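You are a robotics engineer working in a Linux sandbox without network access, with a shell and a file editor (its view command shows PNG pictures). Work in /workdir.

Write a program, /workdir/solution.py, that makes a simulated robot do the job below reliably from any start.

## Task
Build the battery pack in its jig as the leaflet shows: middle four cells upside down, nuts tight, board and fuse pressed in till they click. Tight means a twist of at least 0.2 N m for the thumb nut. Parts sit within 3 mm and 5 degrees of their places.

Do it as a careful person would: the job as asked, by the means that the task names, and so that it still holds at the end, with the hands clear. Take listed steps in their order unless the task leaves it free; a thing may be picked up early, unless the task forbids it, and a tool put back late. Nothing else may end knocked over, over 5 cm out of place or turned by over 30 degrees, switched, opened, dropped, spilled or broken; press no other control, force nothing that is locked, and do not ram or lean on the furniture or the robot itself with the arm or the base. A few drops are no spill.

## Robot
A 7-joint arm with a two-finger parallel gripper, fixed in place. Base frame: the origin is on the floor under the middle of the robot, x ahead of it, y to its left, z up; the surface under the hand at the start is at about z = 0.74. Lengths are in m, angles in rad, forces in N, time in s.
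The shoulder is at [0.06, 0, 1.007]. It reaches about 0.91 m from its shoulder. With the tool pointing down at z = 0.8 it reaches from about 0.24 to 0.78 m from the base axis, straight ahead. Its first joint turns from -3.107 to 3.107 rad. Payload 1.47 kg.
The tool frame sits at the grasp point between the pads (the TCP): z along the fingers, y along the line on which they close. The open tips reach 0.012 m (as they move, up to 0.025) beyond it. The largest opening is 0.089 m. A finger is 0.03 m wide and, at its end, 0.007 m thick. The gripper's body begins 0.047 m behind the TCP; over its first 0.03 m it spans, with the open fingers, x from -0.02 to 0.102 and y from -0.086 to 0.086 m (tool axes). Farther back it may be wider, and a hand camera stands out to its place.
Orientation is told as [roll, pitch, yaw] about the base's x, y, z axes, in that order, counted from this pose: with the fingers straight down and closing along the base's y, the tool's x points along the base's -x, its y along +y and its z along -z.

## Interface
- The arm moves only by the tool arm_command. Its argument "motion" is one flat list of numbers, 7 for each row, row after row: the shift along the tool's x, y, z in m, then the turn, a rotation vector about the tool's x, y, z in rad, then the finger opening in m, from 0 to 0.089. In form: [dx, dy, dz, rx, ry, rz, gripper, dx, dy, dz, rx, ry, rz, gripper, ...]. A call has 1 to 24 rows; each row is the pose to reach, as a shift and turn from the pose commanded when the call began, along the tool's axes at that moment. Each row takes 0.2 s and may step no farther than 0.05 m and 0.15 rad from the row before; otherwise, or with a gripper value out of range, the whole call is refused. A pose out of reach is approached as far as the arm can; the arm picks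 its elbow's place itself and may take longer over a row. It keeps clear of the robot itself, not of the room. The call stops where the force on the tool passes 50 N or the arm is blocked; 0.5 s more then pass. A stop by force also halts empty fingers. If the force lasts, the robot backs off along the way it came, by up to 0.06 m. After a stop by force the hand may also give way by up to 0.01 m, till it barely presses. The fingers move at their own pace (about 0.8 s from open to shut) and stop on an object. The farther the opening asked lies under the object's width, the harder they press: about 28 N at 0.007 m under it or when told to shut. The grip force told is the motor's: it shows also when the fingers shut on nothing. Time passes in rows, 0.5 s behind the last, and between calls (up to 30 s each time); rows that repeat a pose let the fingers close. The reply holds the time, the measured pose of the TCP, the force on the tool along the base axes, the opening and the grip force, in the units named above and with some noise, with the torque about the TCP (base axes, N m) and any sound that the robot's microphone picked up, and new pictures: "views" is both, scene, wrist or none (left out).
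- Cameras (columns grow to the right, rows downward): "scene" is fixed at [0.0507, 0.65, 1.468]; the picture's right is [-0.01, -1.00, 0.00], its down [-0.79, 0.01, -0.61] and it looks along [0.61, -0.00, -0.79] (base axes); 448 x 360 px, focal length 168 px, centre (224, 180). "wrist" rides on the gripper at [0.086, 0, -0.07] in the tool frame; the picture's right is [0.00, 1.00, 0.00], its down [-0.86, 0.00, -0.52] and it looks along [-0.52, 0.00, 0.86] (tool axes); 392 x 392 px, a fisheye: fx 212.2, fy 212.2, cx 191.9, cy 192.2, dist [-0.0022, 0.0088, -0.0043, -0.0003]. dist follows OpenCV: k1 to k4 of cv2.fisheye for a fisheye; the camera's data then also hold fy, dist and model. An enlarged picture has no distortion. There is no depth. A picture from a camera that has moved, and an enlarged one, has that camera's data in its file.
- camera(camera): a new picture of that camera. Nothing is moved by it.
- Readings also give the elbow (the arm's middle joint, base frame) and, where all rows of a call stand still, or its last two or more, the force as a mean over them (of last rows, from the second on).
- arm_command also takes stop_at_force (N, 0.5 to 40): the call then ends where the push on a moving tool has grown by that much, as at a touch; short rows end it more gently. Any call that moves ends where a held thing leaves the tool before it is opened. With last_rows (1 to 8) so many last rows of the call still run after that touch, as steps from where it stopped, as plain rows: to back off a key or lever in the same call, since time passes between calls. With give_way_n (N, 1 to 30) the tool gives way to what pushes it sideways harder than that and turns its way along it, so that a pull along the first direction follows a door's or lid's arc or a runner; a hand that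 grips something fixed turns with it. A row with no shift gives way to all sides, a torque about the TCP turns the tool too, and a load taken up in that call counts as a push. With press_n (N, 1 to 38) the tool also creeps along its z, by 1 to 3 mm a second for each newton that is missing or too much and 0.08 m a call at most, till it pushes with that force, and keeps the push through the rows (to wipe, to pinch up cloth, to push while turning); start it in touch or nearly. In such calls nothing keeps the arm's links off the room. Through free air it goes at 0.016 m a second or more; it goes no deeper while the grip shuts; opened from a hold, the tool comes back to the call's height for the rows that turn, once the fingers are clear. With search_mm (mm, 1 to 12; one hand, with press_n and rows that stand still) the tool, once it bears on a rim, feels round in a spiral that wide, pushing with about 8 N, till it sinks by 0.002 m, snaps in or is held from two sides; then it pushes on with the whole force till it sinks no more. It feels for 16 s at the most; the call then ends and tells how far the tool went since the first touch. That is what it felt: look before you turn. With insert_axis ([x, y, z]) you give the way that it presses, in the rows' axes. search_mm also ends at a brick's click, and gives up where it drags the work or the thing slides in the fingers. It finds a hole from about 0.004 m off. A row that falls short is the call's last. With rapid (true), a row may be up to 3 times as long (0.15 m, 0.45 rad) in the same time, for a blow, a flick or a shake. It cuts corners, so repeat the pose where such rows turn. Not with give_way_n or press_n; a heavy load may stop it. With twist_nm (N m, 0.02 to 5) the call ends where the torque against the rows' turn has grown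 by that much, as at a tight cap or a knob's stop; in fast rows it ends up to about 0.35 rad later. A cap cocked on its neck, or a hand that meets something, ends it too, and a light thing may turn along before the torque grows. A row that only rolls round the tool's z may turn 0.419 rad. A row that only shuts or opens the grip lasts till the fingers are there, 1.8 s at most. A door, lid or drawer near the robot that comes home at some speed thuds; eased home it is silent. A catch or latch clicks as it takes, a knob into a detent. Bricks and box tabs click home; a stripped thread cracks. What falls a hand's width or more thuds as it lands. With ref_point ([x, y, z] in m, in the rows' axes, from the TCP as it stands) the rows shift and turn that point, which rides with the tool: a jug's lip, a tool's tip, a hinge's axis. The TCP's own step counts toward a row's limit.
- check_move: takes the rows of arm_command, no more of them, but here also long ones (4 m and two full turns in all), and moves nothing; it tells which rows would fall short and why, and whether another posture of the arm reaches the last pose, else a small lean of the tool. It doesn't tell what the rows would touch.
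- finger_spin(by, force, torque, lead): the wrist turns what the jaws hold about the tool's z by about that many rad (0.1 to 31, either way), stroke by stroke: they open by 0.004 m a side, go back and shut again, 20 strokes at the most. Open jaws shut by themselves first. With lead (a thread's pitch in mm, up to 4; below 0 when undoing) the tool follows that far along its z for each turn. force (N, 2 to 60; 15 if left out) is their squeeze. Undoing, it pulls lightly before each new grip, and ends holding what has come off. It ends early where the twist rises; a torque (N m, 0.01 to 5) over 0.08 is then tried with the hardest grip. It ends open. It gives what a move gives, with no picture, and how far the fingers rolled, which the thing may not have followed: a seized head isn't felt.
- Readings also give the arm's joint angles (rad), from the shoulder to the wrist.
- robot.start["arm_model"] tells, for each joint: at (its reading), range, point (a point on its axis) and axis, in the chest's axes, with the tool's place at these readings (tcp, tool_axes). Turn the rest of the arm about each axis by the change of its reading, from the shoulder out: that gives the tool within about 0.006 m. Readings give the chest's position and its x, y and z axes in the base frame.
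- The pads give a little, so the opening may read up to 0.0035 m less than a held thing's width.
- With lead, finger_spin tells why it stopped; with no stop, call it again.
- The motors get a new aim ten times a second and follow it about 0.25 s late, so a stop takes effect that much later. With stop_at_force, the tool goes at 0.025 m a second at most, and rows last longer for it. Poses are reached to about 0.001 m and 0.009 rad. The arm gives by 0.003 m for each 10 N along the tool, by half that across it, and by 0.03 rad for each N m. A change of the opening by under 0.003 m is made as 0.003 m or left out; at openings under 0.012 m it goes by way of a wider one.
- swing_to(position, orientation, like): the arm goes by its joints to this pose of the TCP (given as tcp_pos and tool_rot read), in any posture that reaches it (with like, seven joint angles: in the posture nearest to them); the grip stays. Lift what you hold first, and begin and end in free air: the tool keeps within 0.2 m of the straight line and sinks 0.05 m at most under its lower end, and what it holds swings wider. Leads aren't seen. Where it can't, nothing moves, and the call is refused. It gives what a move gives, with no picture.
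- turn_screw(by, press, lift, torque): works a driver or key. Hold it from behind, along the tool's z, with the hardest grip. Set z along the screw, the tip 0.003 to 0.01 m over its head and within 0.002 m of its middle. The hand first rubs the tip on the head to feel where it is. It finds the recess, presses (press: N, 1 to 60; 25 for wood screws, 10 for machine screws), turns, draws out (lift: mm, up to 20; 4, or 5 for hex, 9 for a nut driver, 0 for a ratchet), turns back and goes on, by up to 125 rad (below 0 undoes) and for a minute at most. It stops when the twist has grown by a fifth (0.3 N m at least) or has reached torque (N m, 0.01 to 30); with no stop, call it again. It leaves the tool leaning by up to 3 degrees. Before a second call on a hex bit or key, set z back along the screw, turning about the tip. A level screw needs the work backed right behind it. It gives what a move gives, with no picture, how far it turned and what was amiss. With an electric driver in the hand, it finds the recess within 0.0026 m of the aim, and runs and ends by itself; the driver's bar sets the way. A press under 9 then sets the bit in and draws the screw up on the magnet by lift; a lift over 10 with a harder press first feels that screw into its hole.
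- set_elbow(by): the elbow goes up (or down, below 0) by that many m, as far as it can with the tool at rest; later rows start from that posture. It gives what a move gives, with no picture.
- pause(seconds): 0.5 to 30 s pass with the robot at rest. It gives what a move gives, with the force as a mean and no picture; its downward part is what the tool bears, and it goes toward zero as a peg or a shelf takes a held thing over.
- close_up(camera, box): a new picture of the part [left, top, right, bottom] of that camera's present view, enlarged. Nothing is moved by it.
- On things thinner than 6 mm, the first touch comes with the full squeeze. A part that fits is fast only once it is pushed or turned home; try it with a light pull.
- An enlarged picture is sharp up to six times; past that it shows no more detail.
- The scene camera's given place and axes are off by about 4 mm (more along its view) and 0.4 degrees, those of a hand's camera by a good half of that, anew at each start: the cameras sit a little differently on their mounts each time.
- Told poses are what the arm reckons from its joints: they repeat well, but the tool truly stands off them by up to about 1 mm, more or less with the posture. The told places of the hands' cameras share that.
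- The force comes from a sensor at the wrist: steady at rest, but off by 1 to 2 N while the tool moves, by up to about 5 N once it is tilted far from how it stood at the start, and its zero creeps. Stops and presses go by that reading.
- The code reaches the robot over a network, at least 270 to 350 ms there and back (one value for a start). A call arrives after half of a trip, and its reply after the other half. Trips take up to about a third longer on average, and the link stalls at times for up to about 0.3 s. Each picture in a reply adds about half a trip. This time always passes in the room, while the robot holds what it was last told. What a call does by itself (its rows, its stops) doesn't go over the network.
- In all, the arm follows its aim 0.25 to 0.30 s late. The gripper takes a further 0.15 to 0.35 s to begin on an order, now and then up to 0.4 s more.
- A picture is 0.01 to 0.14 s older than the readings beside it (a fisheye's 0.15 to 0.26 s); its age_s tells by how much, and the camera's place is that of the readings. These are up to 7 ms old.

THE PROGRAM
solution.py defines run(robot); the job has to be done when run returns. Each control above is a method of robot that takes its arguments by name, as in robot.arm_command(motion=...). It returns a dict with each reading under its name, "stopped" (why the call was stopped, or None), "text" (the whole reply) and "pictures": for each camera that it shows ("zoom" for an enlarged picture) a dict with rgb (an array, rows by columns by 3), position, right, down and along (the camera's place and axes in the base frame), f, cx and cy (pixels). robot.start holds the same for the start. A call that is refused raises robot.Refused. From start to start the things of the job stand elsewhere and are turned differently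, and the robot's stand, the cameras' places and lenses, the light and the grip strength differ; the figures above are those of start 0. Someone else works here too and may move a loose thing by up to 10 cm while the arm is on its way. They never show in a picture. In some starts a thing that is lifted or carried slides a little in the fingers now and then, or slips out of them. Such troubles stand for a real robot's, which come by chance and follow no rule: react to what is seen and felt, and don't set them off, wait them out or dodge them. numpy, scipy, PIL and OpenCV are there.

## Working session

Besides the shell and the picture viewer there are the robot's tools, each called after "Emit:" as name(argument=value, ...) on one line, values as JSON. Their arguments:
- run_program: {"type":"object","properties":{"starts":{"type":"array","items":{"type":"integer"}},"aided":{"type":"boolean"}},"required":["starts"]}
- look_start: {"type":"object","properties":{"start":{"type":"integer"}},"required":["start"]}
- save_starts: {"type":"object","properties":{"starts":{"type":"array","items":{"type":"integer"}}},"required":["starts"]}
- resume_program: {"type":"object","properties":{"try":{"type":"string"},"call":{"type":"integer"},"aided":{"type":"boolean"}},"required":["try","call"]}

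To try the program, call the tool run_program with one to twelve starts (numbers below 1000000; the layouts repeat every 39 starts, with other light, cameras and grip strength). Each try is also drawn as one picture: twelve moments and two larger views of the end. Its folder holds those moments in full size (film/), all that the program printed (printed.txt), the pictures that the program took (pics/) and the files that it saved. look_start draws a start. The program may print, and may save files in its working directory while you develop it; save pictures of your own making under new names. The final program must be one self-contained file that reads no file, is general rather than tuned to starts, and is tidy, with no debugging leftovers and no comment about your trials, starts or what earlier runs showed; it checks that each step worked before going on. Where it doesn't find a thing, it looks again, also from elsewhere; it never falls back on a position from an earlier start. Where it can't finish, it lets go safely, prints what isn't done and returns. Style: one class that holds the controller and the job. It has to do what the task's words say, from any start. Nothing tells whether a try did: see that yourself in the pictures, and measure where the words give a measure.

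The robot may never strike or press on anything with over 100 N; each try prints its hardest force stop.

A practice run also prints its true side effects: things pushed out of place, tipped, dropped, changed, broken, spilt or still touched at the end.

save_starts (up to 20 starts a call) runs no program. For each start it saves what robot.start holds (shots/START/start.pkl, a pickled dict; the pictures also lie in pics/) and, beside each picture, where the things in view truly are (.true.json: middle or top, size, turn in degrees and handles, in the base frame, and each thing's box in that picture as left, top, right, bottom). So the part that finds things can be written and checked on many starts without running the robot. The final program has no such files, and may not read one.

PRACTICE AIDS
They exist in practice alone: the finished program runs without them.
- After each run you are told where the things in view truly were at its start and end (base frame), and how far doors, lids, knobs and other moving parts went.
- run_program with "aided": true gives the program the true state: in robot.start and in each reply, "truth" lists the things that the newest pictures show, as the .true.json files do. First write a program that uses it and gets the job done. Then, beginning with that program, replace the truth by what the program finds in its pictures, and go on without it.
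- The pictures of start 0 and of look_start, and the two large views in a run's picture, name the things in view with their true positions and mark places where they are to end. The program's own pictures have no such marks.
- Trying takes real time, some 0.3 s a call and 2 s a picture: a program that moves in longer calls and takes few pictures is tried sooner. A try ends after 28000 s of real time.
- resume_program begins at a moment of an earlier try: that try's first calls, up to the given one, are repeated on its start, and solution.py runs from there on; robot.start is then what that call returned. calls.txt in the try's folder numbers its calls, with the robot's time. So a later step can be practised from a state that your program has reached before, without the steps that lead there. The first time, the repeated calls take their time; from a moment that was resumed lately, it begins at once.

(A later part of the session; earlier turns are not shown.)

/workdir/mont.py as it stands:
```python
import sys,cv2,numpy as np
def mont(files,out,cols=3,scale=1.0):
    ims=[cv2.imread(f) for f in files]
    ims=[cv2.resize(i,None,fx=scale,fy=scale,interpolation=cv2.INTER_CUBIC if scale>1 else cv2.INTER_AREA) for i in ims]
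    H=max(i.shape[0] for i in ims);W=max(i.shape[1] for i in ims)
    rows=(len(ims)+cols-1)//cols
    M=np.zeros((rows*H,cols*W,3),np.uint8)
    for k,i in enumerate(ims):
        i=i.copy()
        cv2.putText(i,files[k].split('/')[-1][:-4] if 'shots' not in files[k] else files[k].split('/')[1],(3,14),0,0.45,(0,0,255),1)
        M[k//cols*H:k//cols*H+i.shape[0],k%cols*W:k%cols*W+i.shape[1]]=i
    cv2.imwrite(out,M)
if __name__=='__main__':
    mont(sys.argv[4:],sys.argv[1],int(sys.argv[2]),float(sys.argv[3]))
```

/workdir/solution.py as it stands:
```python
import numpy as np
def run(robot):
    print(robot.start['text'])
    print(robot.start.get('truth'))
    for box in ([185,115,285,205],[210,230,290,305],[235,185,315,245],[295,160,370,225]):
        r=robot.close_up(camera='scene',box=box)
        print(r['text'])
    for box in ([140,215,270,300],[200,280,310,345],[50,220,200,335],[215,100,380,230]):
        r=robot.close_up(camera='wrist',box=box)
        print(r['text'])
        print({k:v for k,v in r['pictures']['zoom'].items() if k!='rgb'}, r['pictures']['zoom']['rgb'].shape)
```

View /workdir/pics/a.png

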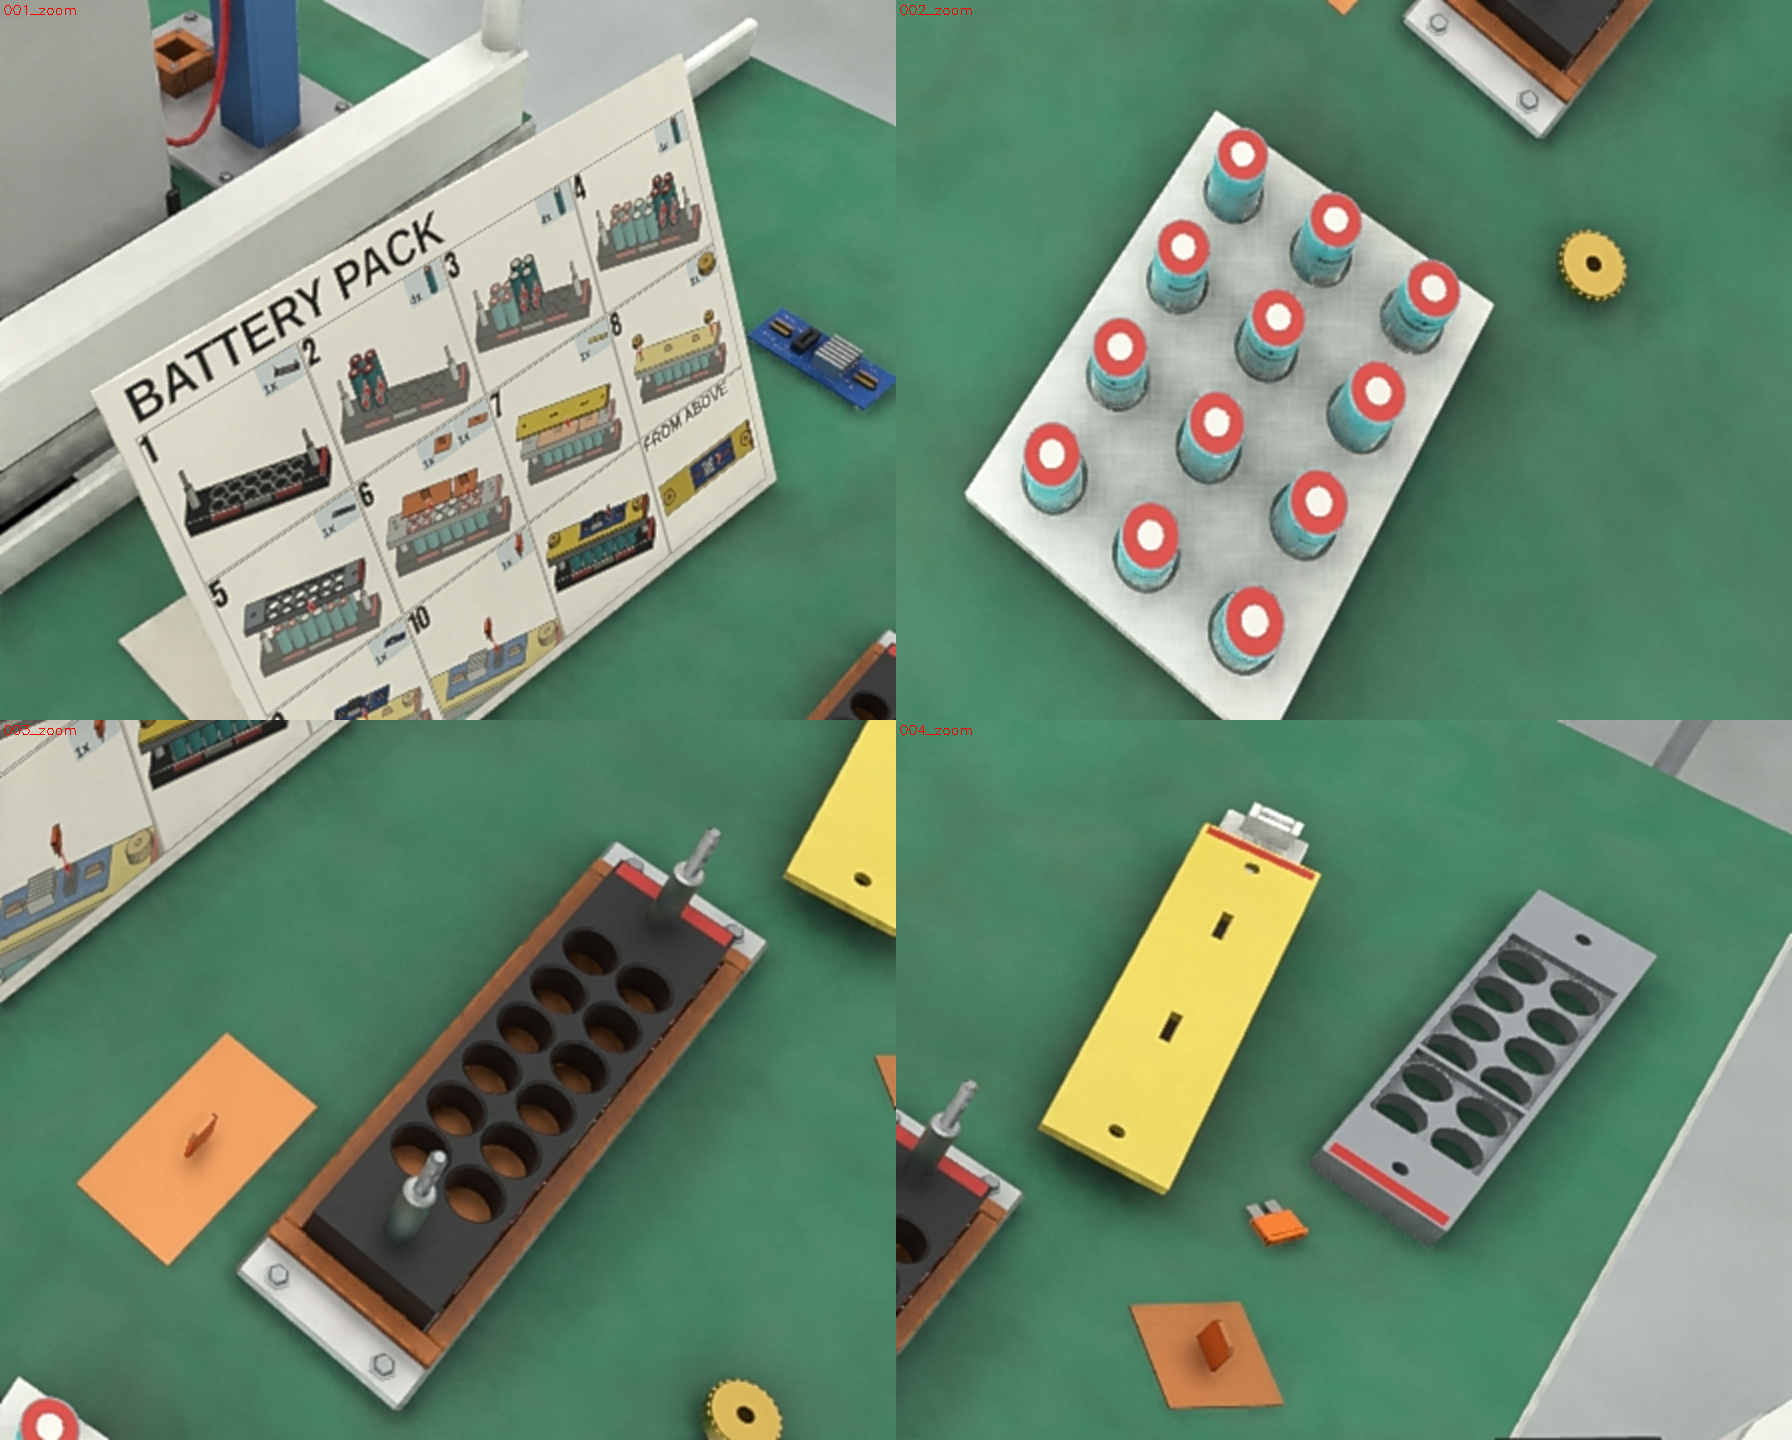

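View /workdir/pics/b.png

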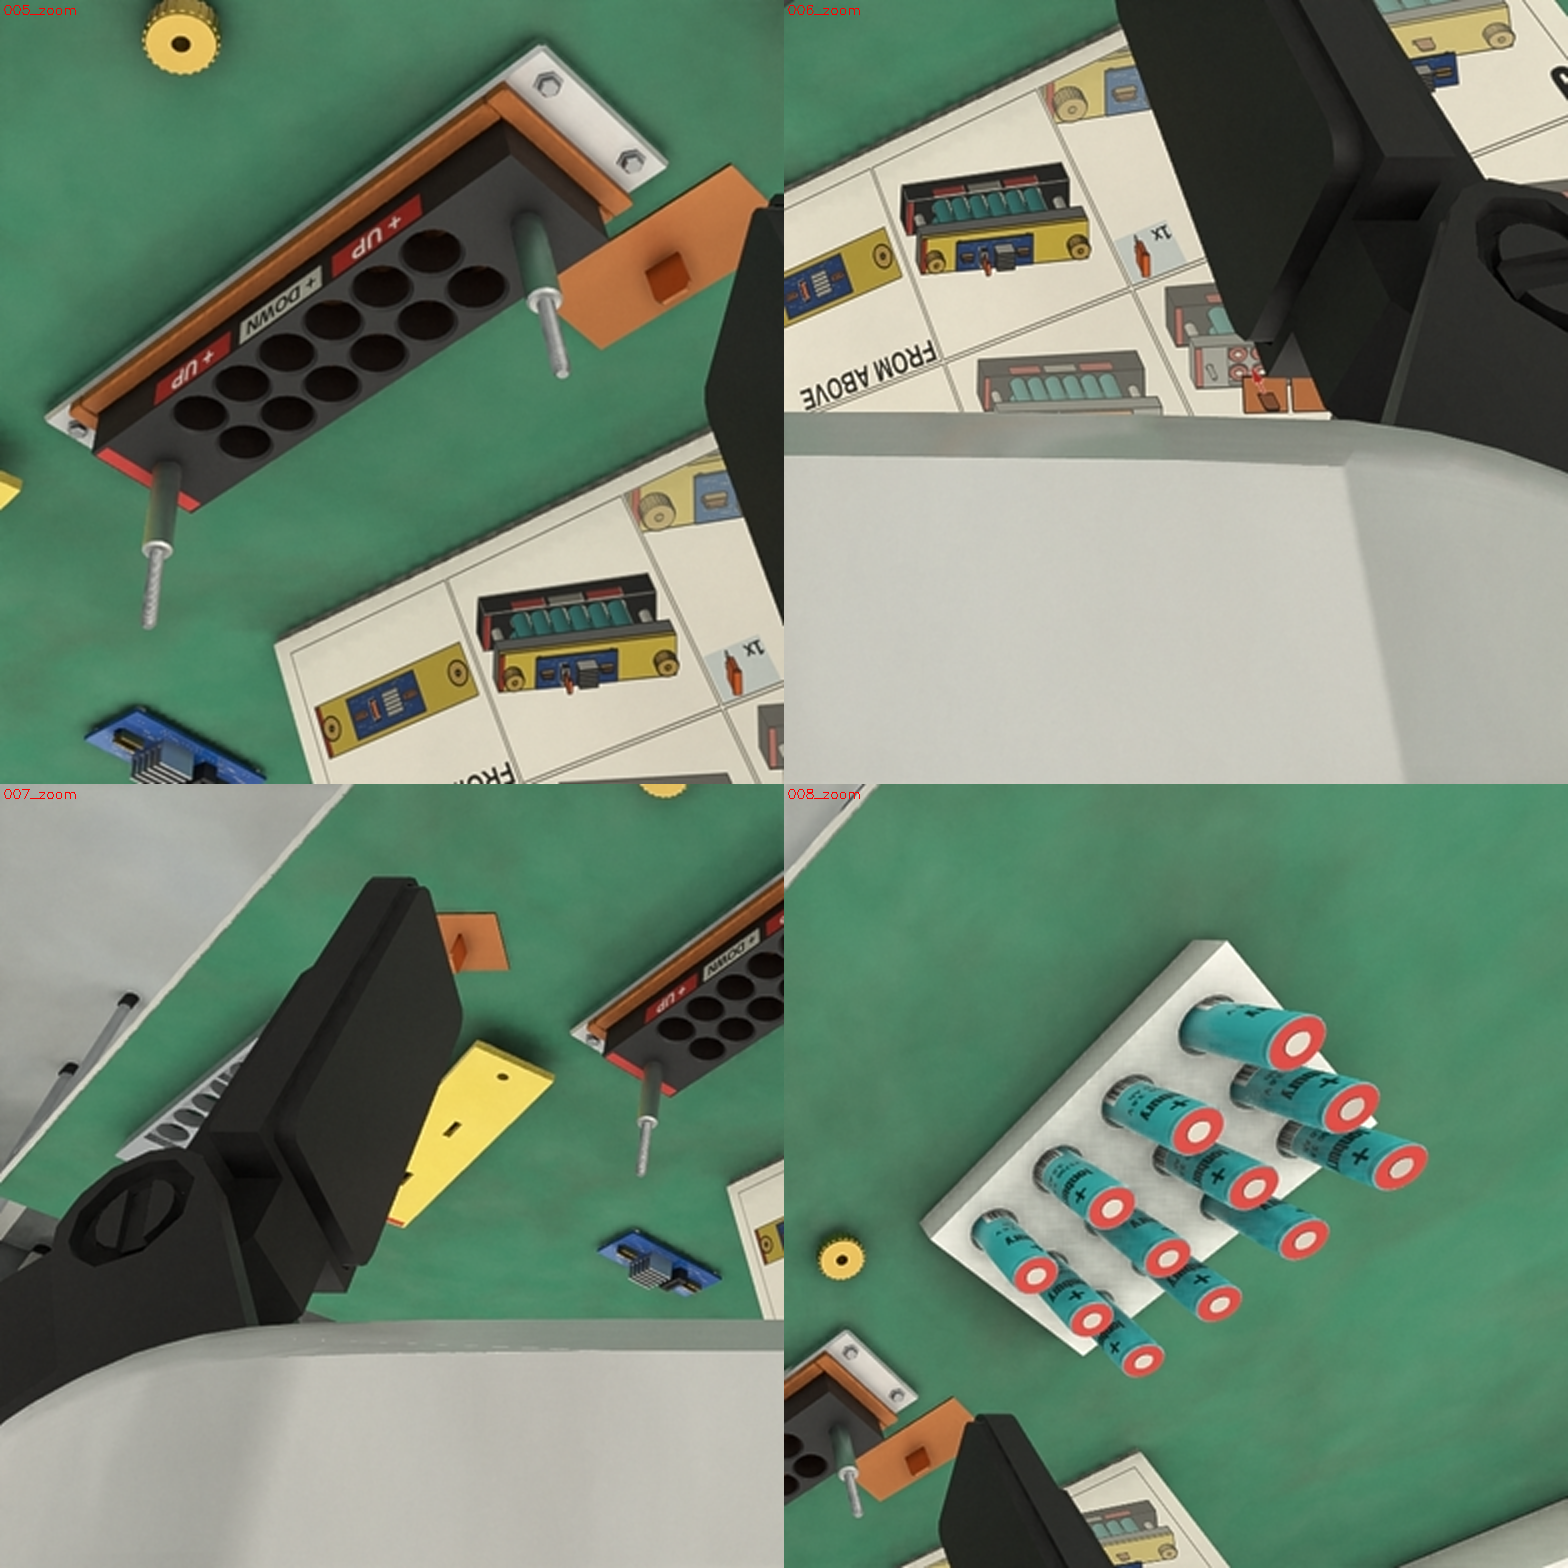

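View /workdir/runs/003_start0/film.png

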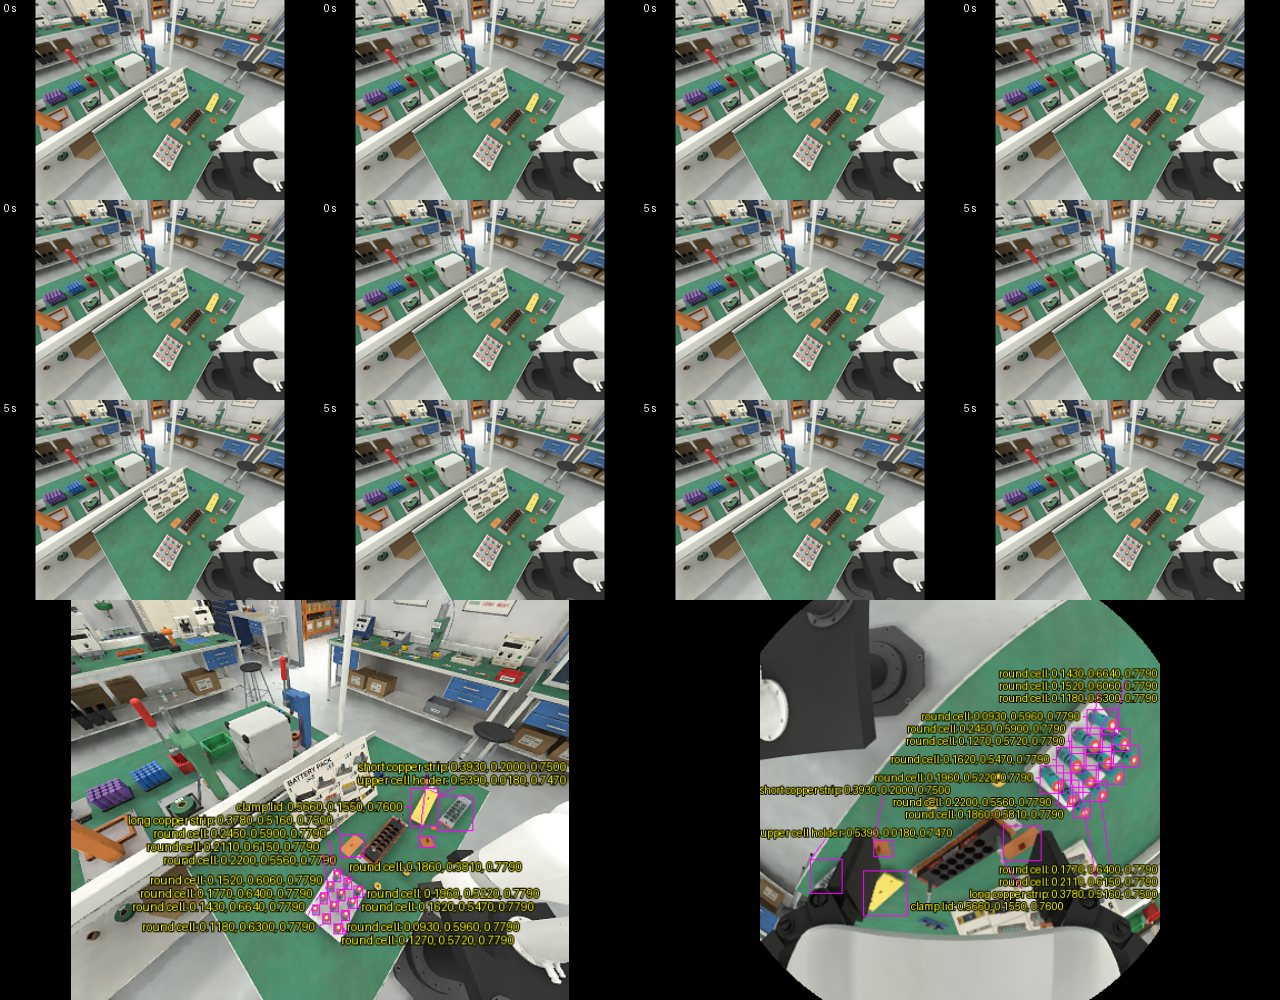

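```bash
cd /workdir; python3 mont.py pics/a.png 4 1 $(for i in $(seq 0 19); do echo shots/$i/pics/000_scene.png; done); python3 - <<'EOF'
import json
for s in (15,):
  for c in ('scene','wrist'):
    for t in json.load(open(f'/workdir/shots/{s}/pics/000_{c}.true.json'))['things']:
        print(c,t)
EOF
```

```text
scene {'name': 'round cell', 'centre': [0.182, 0.551, 0.779], 'size': [0.021, 0.021, 0.07], 'yaw': -49.0, 'tilt': 0, 'foot_top_z': [0.744, 0.814], 'box': [159, 132, 164, 142]}
scene {'name': 'round cell', 'centre': [0.255, 0.321, 0.775], 'size': [0.021, 0.021, 0.07], 'yaw': -80.0, 'tilt': 0, 'foot_top_z': [0.74, 0.81], 'box': [175, 148, 180, 161]}
scene {'name': 'round cell', 'centre': [0.234, 0.523, 0.779], 'size': [0.021, 0.021, 0.07], 'yaw': -94.0, 'tilt': 0, 'foot_top_z': [0.744, 0.814], 'box': [168, 133, 172, 142]}
scene {'name': 'round cell', 'centre': [0.317, 0.702, 0.775], 'size': [0.021, 0.021, 0.07], 'yaw': 113.0, 'tilt': 0, 'foot_top_z': [0.74, 0.81], 'box': [178, 122, 182, 133]}
scene {'name': 'round cell', 'centre': [0.262, 0.575, 0.779], 'size': [0.021, 0.021, 0.07], 'yaw': -93.0, 'tilt': 0, 'foot_top_z': [0.744, 0.814]}
scene {'name': 'round cell', 'centre': [0.327, 0.49, 0.775], 'size': [0.021, 0.021, 0.07], 'yaw': -56.0, 'tilt': 0, 'foot_top_z': [0.74, 0.81], 'box': [184, 134, 188, 146]}
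scene {'name': 'upper cell holder', 'centre': [0.588, 0.045, 0.747], 'size': [0.224, 0.056, 0.014], 'yaw': -54.0, 'tilt': 0, 'foot_top_z': [0.74, 0.754], 'box': [231, 165, 277, 188]}
scene {'name': 'long copper strip', 'centre': [0.38, 0.3, 0.75], 'size': [0.096, 0.048, 0.02], 'yaw': 166.0, 'tilt': 0, 'foot_top_z': [0.74, 0.76], 'box': [192, 155, 210, 161]}
scene {'name': 'short copper strip', 'centre': [0.529, 0.223, 0.75], 'size': [0.046, 0.048, 0.02], 'yaw': -132.0, 'tilt': 0, 'foot_top_z': [0.74, 0.76], 'box': [225, 157, 236, 164]}
scene {'name': 'clamp lid', 'centre': [0.665, 0.103, 0.76], 'size': [0.224, 0.056, 0.005], 'yaw': -44.0, 'tilt': 0, 'foot_top_z': [0.758, 0.763], 'box': [241, 157, 285, 173]}
scene {'name': 'thumb nut', 'centre': [0.174, 0.44, 0.747], 'size': [0.026, 0.026, 0.015], 'yaw': -58.0, 'tilt': 0, 'foot_top_z': [0.74, 0.755]}
scene {'name': 'thumb nut', 'centre': [0.282, 0.375, 0.747], 'size': [0.026, 0.026, 0.015], 'yaw': -63.0, 'tilt': 0, 'foot_top_z': [0.74, 0.755]}
scene {'name': 'fused circuit board', 'centre': [0.737, 0.132, 0.749], 'size': [0.104, 0.044, 0.019], 'yaw': -45.0, 'tilt': 0, 'foot_top_z': [0.74, 0.759], 'box': [262, 158, 282, 166]}
scene {'name': 'flat fuse', 'centre': [0.637, 0.238, 0.742], 'size': [0.006, 0.019, 0.019], 'yaw': 30.0, 'tilt': 87, 'foot_top_z': [0.739, 0.746]}
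scene {'name': 'lower cell holder', 'centre': [0.467, 0.382, 0.794], 'size': [0.224, 0.056, 0.093], 'yaw': -45.0, 'tilt': 0, 'foot_top_z': [0.748, 0.841], 'box': [194, 131, 231, 154]}
scene {'name': 'lid rest', 'centre': [0.686, 0.082, 0.749], 'size': [0.24, 0.04, 0.018], 'yaw': -44.0, 'tilt': 0, 'foot_top_z': [0.74, 0.758], 'box': [245, 164, 292, 177]}
wrist {'name': 'round cell', 'centre': [0.182, 0.551, 0.779], 'size': [0.021, 0.021, 0.07], 'yaw': -49.0, 'tilt': 0, 'foot_top_z': [0.744, 0.814]}
wrist {'name': 'round cell', 'centre': [0.255, 0.321, 0.775], 'size': [0.021, 0.021, 0.07], 'yaw': -80.0, 'tilt': 0, 'foot_top_z': [0.74, 0.81], 'box': [298, 6, 351, 50]}
wrist {'name': 'round cell', 'centre': [0.234, 0.523, 0.779], 'size': [0.021, 0.021, 0.07], 'yaw': -94.0, 'tilt': 0, 'foot_top_z': [0.744, 0.814], 'box': [387, 39, 411, 68]}
wrist {'name': 'round cell', 'centre': [0.317, 0.702, 0.775], 'size': [0.021, 0.021, 0.07], 'yaw': 113.0, 'tilt': 0, 'foot_top_z': [0.74, 0.81], 'box': [422, 107, 424, 113]}
wrist {'name': 'round cell', 'centre': [0.262, 0.575, 0.779], 'size': [0.021, 0.021, 0.07], 'yaw': -93.0, 'tilt': 0, 'foot_top_z': [0.744, 0.814], 'box': [403, 65, 416, 84]}
wrist {'name': 'round cell', 'centre': [0.327, 0.49, 0.775], 'size': [0.021, 0.021, 0.07], 'yaw': -56.0, 'tilt': 0, 'foot_top_z': [0.74, 0.81], 'box': [370, 78, 408, 109]}
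wrist {'name': 'upper cell holder', 'centre': [0.588, 0.045, 0.747], 'size': [0.224, 0.056, 0.014], 'yaw': -54.0, 'tilt': 0, 'foot_top_z': [0.74, 0.754], 'box': [101, 163, 205, 243]}
wrist {'name': 'long copper strip', 'centre': [0.38, 0.3, 0.75], 'size': [0.096, 0.048, 0.02], 'yaw': 166.0, 'tilt': 0, 'foot_top_z': [0.74, 0.76], 'box': [267, 63, 324, 134]}
wrist {'name': 'short copper strip', 'centre': [0.529, 0.223, 0.75], 'size': [0.046, 0.048, 0.02], 'yaw': -132.0, 'tilt': 0, 'foot_top_z': [0.74, 0.76], 'box': [226, 160, 262, 193]}
wrist {'name': 'clamp lid', 'centre': [0.665, 0.103, 0.76], 'size': [0.224, 0.056, 0.005], 'yaw': -44.0, 'tilt': 0, 'foot_top_z': [0.758, 0.763], 'box': [135, 201, 230, 270]}
wrist {'name': 'thumb nut', 'centre': [0.174, 0.44, 0.747], 'size': [0.026, 0.026, 0.015], 'yaw': -58.0, 'tilt': 0, 'foot_top_z': [0.74, 0.755], 'box': [352, -3, 380, 26]}
wrist {'name': 'thumb nut', 'centre': [0.282, 0.375, 0.747], 'size': [0.026, 0.026, 0.015], 'yaw': -63.0, 'tilt': 0, 'foot_top_z': [0.74, 0.755], 'box': [328, 42, 351, 65]}
wrist {'name': 'fused circuit board', 'centre': [0.737, 0.132, 0.749], 'size': [0.104, 0.044, 0.019], 'yaw': -45.0, 'tilt': 0, 'foot_top_z': [0.74, 0.759], 'box': [172, 243, 216, 272]}
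wrist {'name': 'flat fuse', 'centre': [0.637, 0.238, 0.742], 'size': [0.006, 0.019, 0.019], 'yaw': 30.0, 'tilt': 87, 'foot_top_z': [0.739, 0.746], 'box': [238, 220, 248, 229]}
wrist {'name': 'lower cell holder', 'centre': [0.467, 0.382, 0.794], 'size': [0.224, 0.056, 0.093], 'yaw': -45.0, 'tilt': 0, 'foot_top_z': [0.748, 0.841], 'box': [271, 90, 398, 215]}
wrist {'name': 'lid rest', 'centre': [0.686, 0.082, 0.749], 'size': [0.24, 0.04, 0.018], 'yaw': -44.0, 'tilt': 0, 'foot_top_z': [0.74, 0.758], 'box': [130, 205, 215, 273]}
```

View /workdir/pics/a.png

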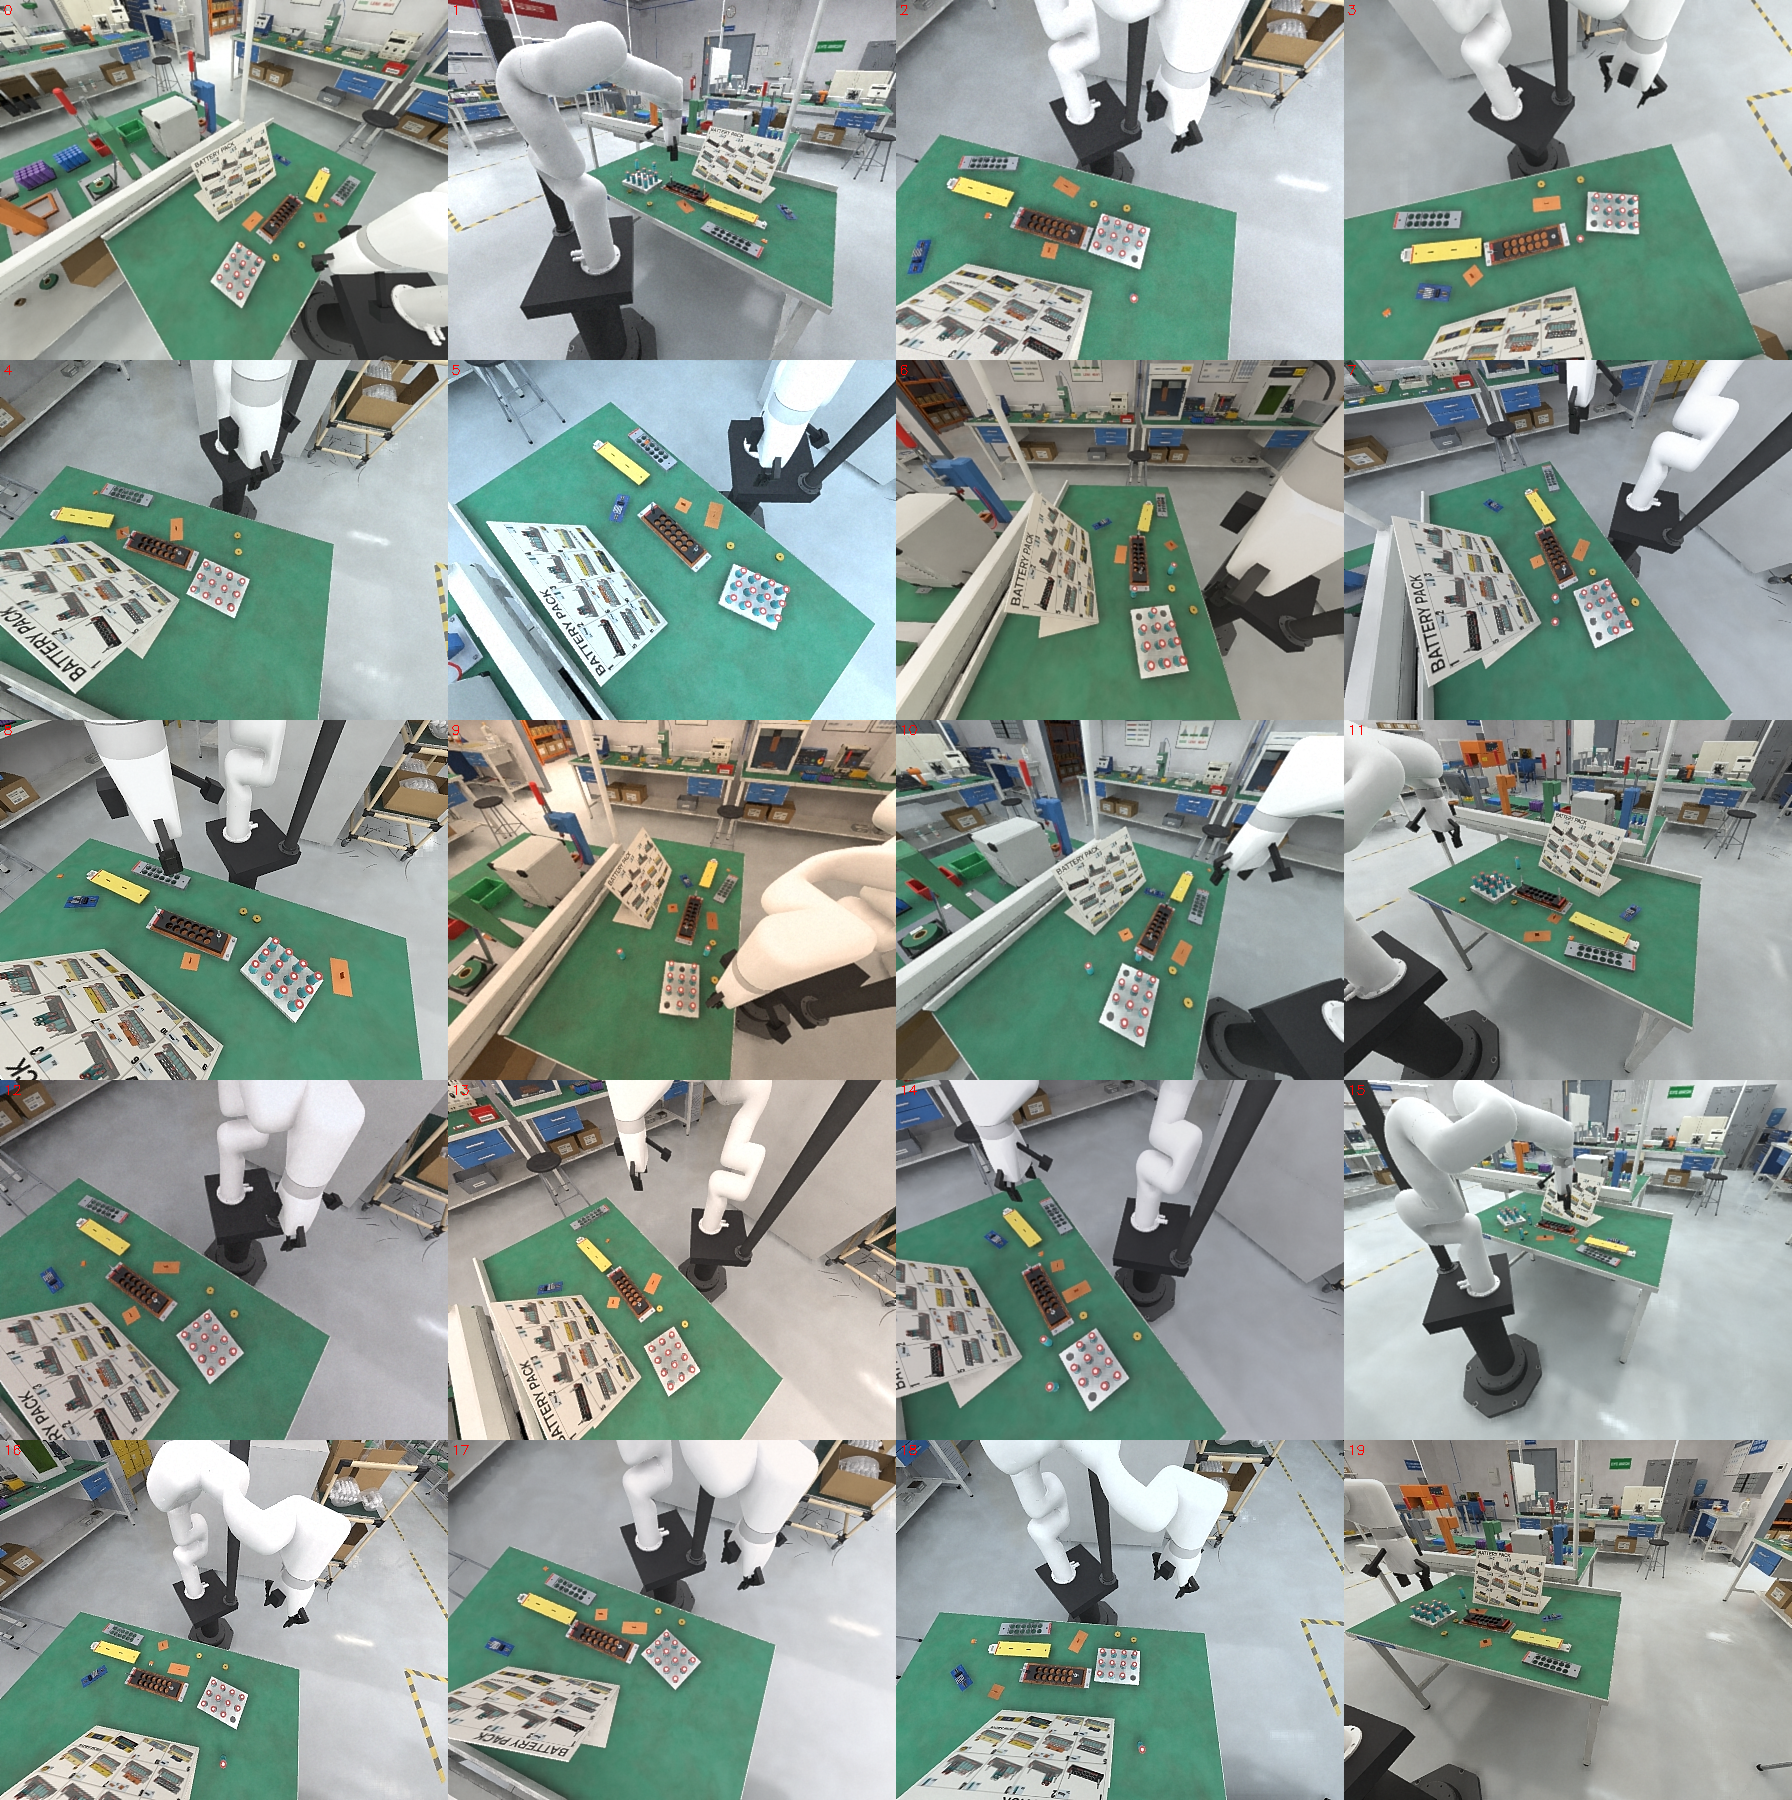

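```bash
cd /workdir; mkdir -p dev; cat > dev/base.py <<'EOF'
import numpy as np, cv2, pickle
from scipy.spatial.transform import Rotation as Rot
R0=np.diag([-1.,1.,-1.])
def Rz(a): return Rot.from_rotvec([0,0,a]).as_matrix()
def Ry(a): return Rot.from_rotvec([0,a,0]).as_matrix()
def wrap(a): return (a+np.pi)%(2*np.pi)-np.pi
def ori(head,tilt=0.):
    "head: azimuth of tool x (camera side); tilt>0: camera side up"
    return Rz(head+np.pi)@R0@Ry(tilt)
CAM=np.array([0.086,0,-0.07]); ALONG=np.array([-0.5176,0,0.8556])
def project(pic,P):
    d=np.asarray(P,float)-pic['position']
    x,y,z=d@pic['right'],d@pic['down'],d@pic['along']
    if pic.get('model')=='fisheye':
        r=np.hypot(x,y)+1e-12; th=np.arctan2(r,z); k=pic['dist']; t2=th*th
        s=th*(1+t2*(k[0]+t2*(k[1]+t2*(k[2]+t2*k[3]))))/r
        return np.stack([pic['cx']+pic['f']*x*s,pic['cy']+pic['fy']*y*s],-1)
    return np.stack([pic['cx']+pic['f']*x/z,pic['cy']+pic['f']*y/z],-1)
def ray(pic,uv):
    uv=np.asarray(uv,float)
    x=(uv[...,0]-pic['cx'])/pic['f']; y=(uv[...,1]-pic['cy'])/pic.get('fy',pic['f'])
    if pic.get('model')=='fisheye':
        td=np.hypot(x,y)+1e-12; th=td.copy(); k=pic['dist']
        for _ in range(6):
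            t2=th*th; th=td/(1+t2*(k[0]+t2*(k[1]+t2*(k[2]+t2*k[3]))))
        x,y,z=x/td*np.sin(th),y/td*np.sin(th),np.cos(th)
    else: z=np.ones_like(x)
    d=x[...,None]*pic['right']+y[...,None]*pic['down']+z[...,None]*pic['along']
    return d/np.linalg.norm(d,axis=-1,keepdims=True)
def on_plane(pic,uv,z):
    d=ray(pic,uv); return pic['position']+d*((z-pic['position'][2])/d[...,2])[...,None]
class Arm:
    def __init__(s,robot):
        s.robot=robot; s.log=[]; s.take(robot.start); s.grip=0.089
    def take(s,r):
        s.r=r
        if 'tcp_pos' in r:
            s.p=np.array(r['tcp_pos']); s.R=Rot.from_euler('xyz',r['tool_rot']).as_matrix()@R0
            s.q=np.array(r['joint angles'])
        return r
    def go(s,p=None,R=None,grip=None,step=0.045,turn=0.14,hold=0,**kw):
        p=s.p if p is None else np.array(p,float); R=s.R if R is None else R
        if grip is not None: s.grip=grip
        while True:
            d=s.R.T@(p-s.p); w=Rot.from_matrix(s.R.T@R).as_rotvec()
            n=int(max(1,np.ceil(np.linalg.norm(d)/step),np.ceil(np.linalg.norm(w)/turn)))
            rows=[[*(d*k/n),*(w*k/n),s.grip] for k in range(1,n+1)]
            rows+=[rows[-1]]*hold
            r=s.take(s.robot.arm_command(motion=[float(v) for row in rows[:24] for v in row],**kw))
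            if r['stopped'] or n<=24: break
        print('go t=%.1f'%r['t'],'err mm',np.round((s.p-p)*1000,1),'rot',np.round(Rot.from_matrix(s.R@R.T).as_rotvec(),4),'F',r['contact_force'],'gap',r['finger_gap'],r['gripper_force'],'q',s.q,r['stopped'] or '')
        return r
    def swing(s,p,R,like=None):
        e=Rot.from_matrix(R@R0.T).as_euler('xyz')
        kw={} if like is None else {'like':[float(v) for v in like]}
        r=s.take(s.robot.swing_to(position=[float(v) for v in p],orientation=[float(v) for v in e],**kw))
        print('swing t=%.1f'%r['t'],'err mm',np.round((s.p-p)*1000,1),'rot',np.round(Rot.from_matrix(s.R@R.T).as_rotvec(),4),s.q,r['stopped'] or '')
        return r
    def shot(s,tag=''):
        r=s.robot.camera(camera='wrist'); s.pic=r['pictures']['wrist']; s.keep(tag,s.pic,r); return s.pic
    def zoom(s,P,half,tag='',camera='wrist'):
        pic=s.pic if camera=='wrist' else s.robot.start['pictures']['scene']
        u,v=project(pic,P)
        H,W=pic['rgb'].shape[:2]
        box=[int(max(0,u-half)),int(max(0,v-half)),int(min(W,u+half)),int(min(H,v+half))]
        r=s.robot.close_up(camera=camera,box=box); s.keep(tag,r['pictures']['zoom'],r); return r['pictures']['zoom']
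    def keep(s,tag,pic,r):
        s.log.append(dict(tag=tag,pic=pic,p=s.p.copy(),R=s.R.copy(),q=s.q.copy(),gap=s.r['finger_gap'],truth=r.get('truth')))
    def dump(s): pickle.dump(s.log,open('log.pkl','wb'))
    def view(s,P,head,dist,tilt=np.radians(31.2)):
        R=ori(head,tilt); p=np.array(P)-R@(ALONG*dist+CAM); return p,R
EOF
python3 - <<'EOF'
import sys; sys.path.insert(0,'dev')
from base import *
import json
def J(f):
    d=json.load(open(f)); return {k:(np.array(v) if isinstance(v,list) else v) for k,v in d.items()}
print(ori(0,0.5))
z=J('runs/003_start0/pics/005_zoom.json')
print('leaflet', on_plane(z,[[138,324],[355,215]],0.74))
print('nut',on_plane(z,[90,22],0.755),'board',on_plane(z,[85,385],0.75))
print('pockets',on_plane(z,[[216,125],[238,143],[100,206],[122,220]],0.775))
z=J('runs/003_start0/pics/001_zoom.json')
print('leaflet', on_plane(z,[[388,240]],0.74),'board',on_plane(z,[412,178],0.745))
z=J('runs/003_start0/pics/004_zoom.json')
print('fuse',on_plane(z,[(1278-896)/2,(1222-720)/2],0.743))
EOF
```

```text
[[ 8.77582562e-01 -1.22464680e-16  4.79425539e-01]
 [-1.07472868e-16 -1.00000000e+00 -5.87126951e-17]
 [ 4.79425539e-01  0.00000000e+00 -8.77582562e-01]]
leaflet [[0.6594561  0.35490494 0.74      ]
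 [0.48267771 0.55334631 0.74      ]]
nut [0.26443356 0.32787792 0.755     ] board [0.76730025 0.29271412 0.75      ]
pockets [[0.33965897 0.41594098 0.775     ]
 [0.35748578 0.43315084 0.775     ]
 [0.42697794 0.32844057 0.775     ]
 [0.44407773 0.34552909 0.775     ]]
leaflet [[0.64993091 0.35391712 0.74      ]] board [0.76628445 0.29606353 0.745     ]
fuse [0.45386418 0.14590452 0.743     ]
```

```bash
cd /workdir; cat > dev/e1.py <<'EOF'
def run(robot):
    a=Arm(robot)
    a.go(a.p+[0.1,-0.05,0.05])
    a.go(a.p,ori(np.radians(180-80)))
    a.go(a.p,ori(np.radians(42)))
    p,R=a.view([0.55,0.54,0.84],np.radians(42),0.33,np.radians(80))
    a.go(p,R); a.shot('leaf')
    for r0 in (70,130,190):
        for c0 in (70,130,190,250):
            r=robot.close_up(camera='wrist',box=[c0,r0,c0+76,r0+76]); a.keep('leafz',r['pictures']['zoom'],r)
    things=dict(holder=[0.392,0.381,0.775],upper=[0.539,0.018,0.754],lid=[0.566,0.155,0.763],long=[0.378,0.516,0.745],short=[0.393,0.2,0.745],nut=[0.264,0.328,0.755],fuse=[0.454,0.146,0.743],board=[0.767,0.294,0.745],tray=[0.169,0.593,0.8])
    for k,P in things.items():
        az=np.arctan2(P[1],P[0]-0.06)
        for head,tilt in ((az,31.2),(az+1.2,0),(az-1.2,0)):
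            if k=='board' and tilt==0: tilt=10
            dist=0.26 if k in('holder','upper','lid','tray') else 0.2
            p,R=a.view(P,head,dist,np.radians(tilt))
            a.go(p,R); a.shot(k)
            a.zoom(P,dict(holder=105,upper=100,lid=100,long=60,short=40,nut=33,fuse=33,board=65,tray=90)[k],k+'z')
    a.dump()
EOF
cat dev/base.py dev/e1.py > solution.py
```

```text
(no output)
```

Emit:
run_program(starts=[0], aided=true)

```text
start 0: the program ran to its end; ended at 136 s after 98 calls; force stops 0; side effects: none; picture: runs/004_start0/film.png
truly, at the start (base frame, m): round cell middle [0.093, 0.596, 0.779], turned -106.0 degrees; round cell middle [0.127, 0.572, 0.779], turned -59.0 degrees; round cell middle [0.162, 0.547, 0.779], turned -12.0 degrees; round cell middle [0.196, 0.522, 0.779], turned -105.0 degrees; round cell middle [0.118, 0.63, 0.779], turned -58.0 degrees; round cell middle [0.152, 0.606, 0.779], turned -11.0 degrees; round cell middle [0.186, 0.581, 0.779], turned -104.0 degrees; round cell middle [0.22, 0.556, 0.779], turned -57.0 degrees; round cell middle [0.143, 0.664, 0.779], turned -10.0 degrees; round cell middle [0.177, 0.64, 0.779], turned -103.0 degrees; round cell middle [0.211, 0.615, 0.779], turned -56.0 degrees; round cell middle [0.245, 0.59, 0.779], turned -9.0 degrees; upper cell holder middle [0.539, 0.018, 0.747], turned 132.0 degrees; long copper strip middle [0.378, 0.516, 0.75], turned 134.0 degrees; short copper strip middle [0.393, 0.2, 0.75], turned -179.0 degrees; clamp lid middle [0.566, 0.155, 0.76], turned -38.0 degrees
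truly, at the end (base frame, m): round cell middle [0.093, 0.596, 0.779], turned -106.0 degrees; round cell middle [0.127, 0.572, 0.779], turned -59.0 degrees; round cell middle [0.162, 0.547, 0.779], turned -12.0 degrees; round cell middle [0.196, 0.522, 0.779], turned -105.0 degrees; round cell middle [0.118, 0.63, 0.779], turned -58.0 degrees; round cell middle [0.152, 0.606, 0.779], turned -11.0 degrees; round cell middle [0.186, 0.581, 0.779], turned -104.0 degrees; round cell middle [0.22, 0.556, 0.779], turned -57.0 degrees; round cell middle [0.143, 0.664, 0.779], turned -10.0 degrees; round cell middle [0.177, 0.64, 0.779], turned -103.0 degrees; round cell middle [0.211, 0.615, 0.779], turned -56.0 degrees; round cell middle [0.245, 0.59, 0.779], turned -9.0 degrees; upper cell holder middle [0.539, 0.018, 0.747], turned 132.0 degrees; long copper strip middle [0.378, 0.516, 0.75], turned 134.0 degrees; short copper strip middle [0.393, 0.2, 0.75], turned -179.0 degrees; clamp lid middle [0.566, 0.155, 0.76], turned -38.0 degrees
89 0.0 q [ 3.061 -1.316 -1.599  1.826 -1.415  1.26   0.017] 
go t=70.2 err mm [-29.5  -3.4  -1.8] rot [ 0.1167 -0.2484  1.8668] F [-0.3, 0.1, 0.0] gap 0.0889 0.1 q [ 3.061 -1.312 -1.6    1.822 -1.41   1.26   0.049] 
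go t=74.2 err mm [-0.  -0.1  0.1] rot [ 0.0048 -0.0047 -0.0002] F [0.1, 0.0, 0.4] gap 0.0889 0.0 q [ 1.616 -1.356 -1.421  2.934 -1.855  1.063  1.033] 
go t=78.5 err mm [0.2 0.  0.1] rot [-0.0041  0.0003  0.0047] F [0.0, 0.2, 0.1] gap 0.0889 0.0 q [ 2.206 -1.201 -1.417  2.372 -1.204  1.414 -0.311] 
go t=84.2 err mm [-0.  -0.5 -0.4] rot [-0.0024  0.0018 -0.0045] F [-0.4, -0.7, -0.2] gap 0.0889 0.1 q [ 2.061 -0.838 -1.475  2.403 -0.972  1.112  1.876] 
go t=88.8 err mm [-0.5  0.5 -0.1] rot [-0.0001 -0.0029  0.0016] F [0.2, 0.0, -0.2] gap 0.0889 0.0 q [ 1.998 -1.021 -1.286  2.92  -1.71   0.754  1.079] 
go t=92.8 err mm [0.4 0.2 0.4] rot [-0.0028  0.0004 -0.0028] F [-0.4, 0.2, -0.4] gap 0.0889 0.1 q [ 2.62  -0.972 -1.421  2.389 -1.044  1.239 -0.387] 
go t=98.5 err mm [ 0.3 -0.6 -0.6] rot [ 0.0029 -0.0006  0.    ] F [0.0, -0.6, -0.2] gap 0.0889 0.1 q [ 2.391 -0.469 -1.4    2.452 -0.62   0.874  1.625] 
go t=101.8 err mm [-0.4  0.1 -0.1] rot [0.003  0.0017 0.0068] F [0.0, -0.1, 0.4] gap 0.0889 0.0 q [ 1.492 -0.75  -1.396  2.786 -1.756  0.527  1.204] 
go t=105.8 err mm [ 1.1 -0.3 -0.2] rot [-0.0029  0.0051 -0.0063] F [-0.2, 0.2, 0.0] gap 0.0889 0.0 q [ 2.089 -0.867 -1.566  2.283 -0.995  1.143 -0.445] 
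go t=111.4 err mm [-0.8  0.8 -0.4] rot [-0.0003 -0.0056 -0.0005] F [-0.5, 0.0, 0.4] gap 0.0889 0.1 q [ 2.04  -0.342 -1.705  2.358 -0.489  0.792  1.527] 
go t=115.5 err mm [0.1 0.1 0.7] rot [0.0026 0.0027 0.0006] F [0.0, 0.1, 1.5] gap 0.0889 0.1 q [ 2.836 -1.019 -2.187  1.497 -1.278  0.639  0.707] 
go t=119.9 err mm [-9.9 -4.4 -1.8] rot [ 0.0905 -0.0624 -0.3205] F [0.2, -0.6, 0.2] gap 0.0889 0.0 q [ 3.061 -1.463 -1.599  0.761 -1.363  1.377 -0.604] 
go t=124.3 err mm [-7.  -4.6 -1.5] rot [-0.0151 -0.0802  1.2399] F [0.0, -0.1, 0.0] gap 0.0889 0.0 q [ 3.054 -1.477 -1.55   0.862 -1.599  1.412  0.347] 
go t=129.8 err mm [10.8 -5.5 -2. ] rot [-0.0012  0.002  -0.0164] F [-0.2, -0.2, 0.1] gap 0.0889 0.1 q [ 3.06  -0.552 -1.613  2.18  -1.061  0.578  0.728] 
go t=132.1 err mm [ 45.7 -67.7   1.3] rot [ 0.5295  0.2343 -1.1782] F [-0.2, -0.4, 0.1] gap 0.0889 0.1 q [ 3.058 -0.585 -1.602  2.176 -1.091  0.599  0.733] 
go t=134.4 err mm [-43.3 -51.3   2. ] rot [ 0.3995 -0.4036  1.1528] F [-0.2, -0.1, 0.0] gap 0.0889 0.1 q [ 3.063 -0.581 -1.599  2.169 -1.079  0.614  0.733]
```

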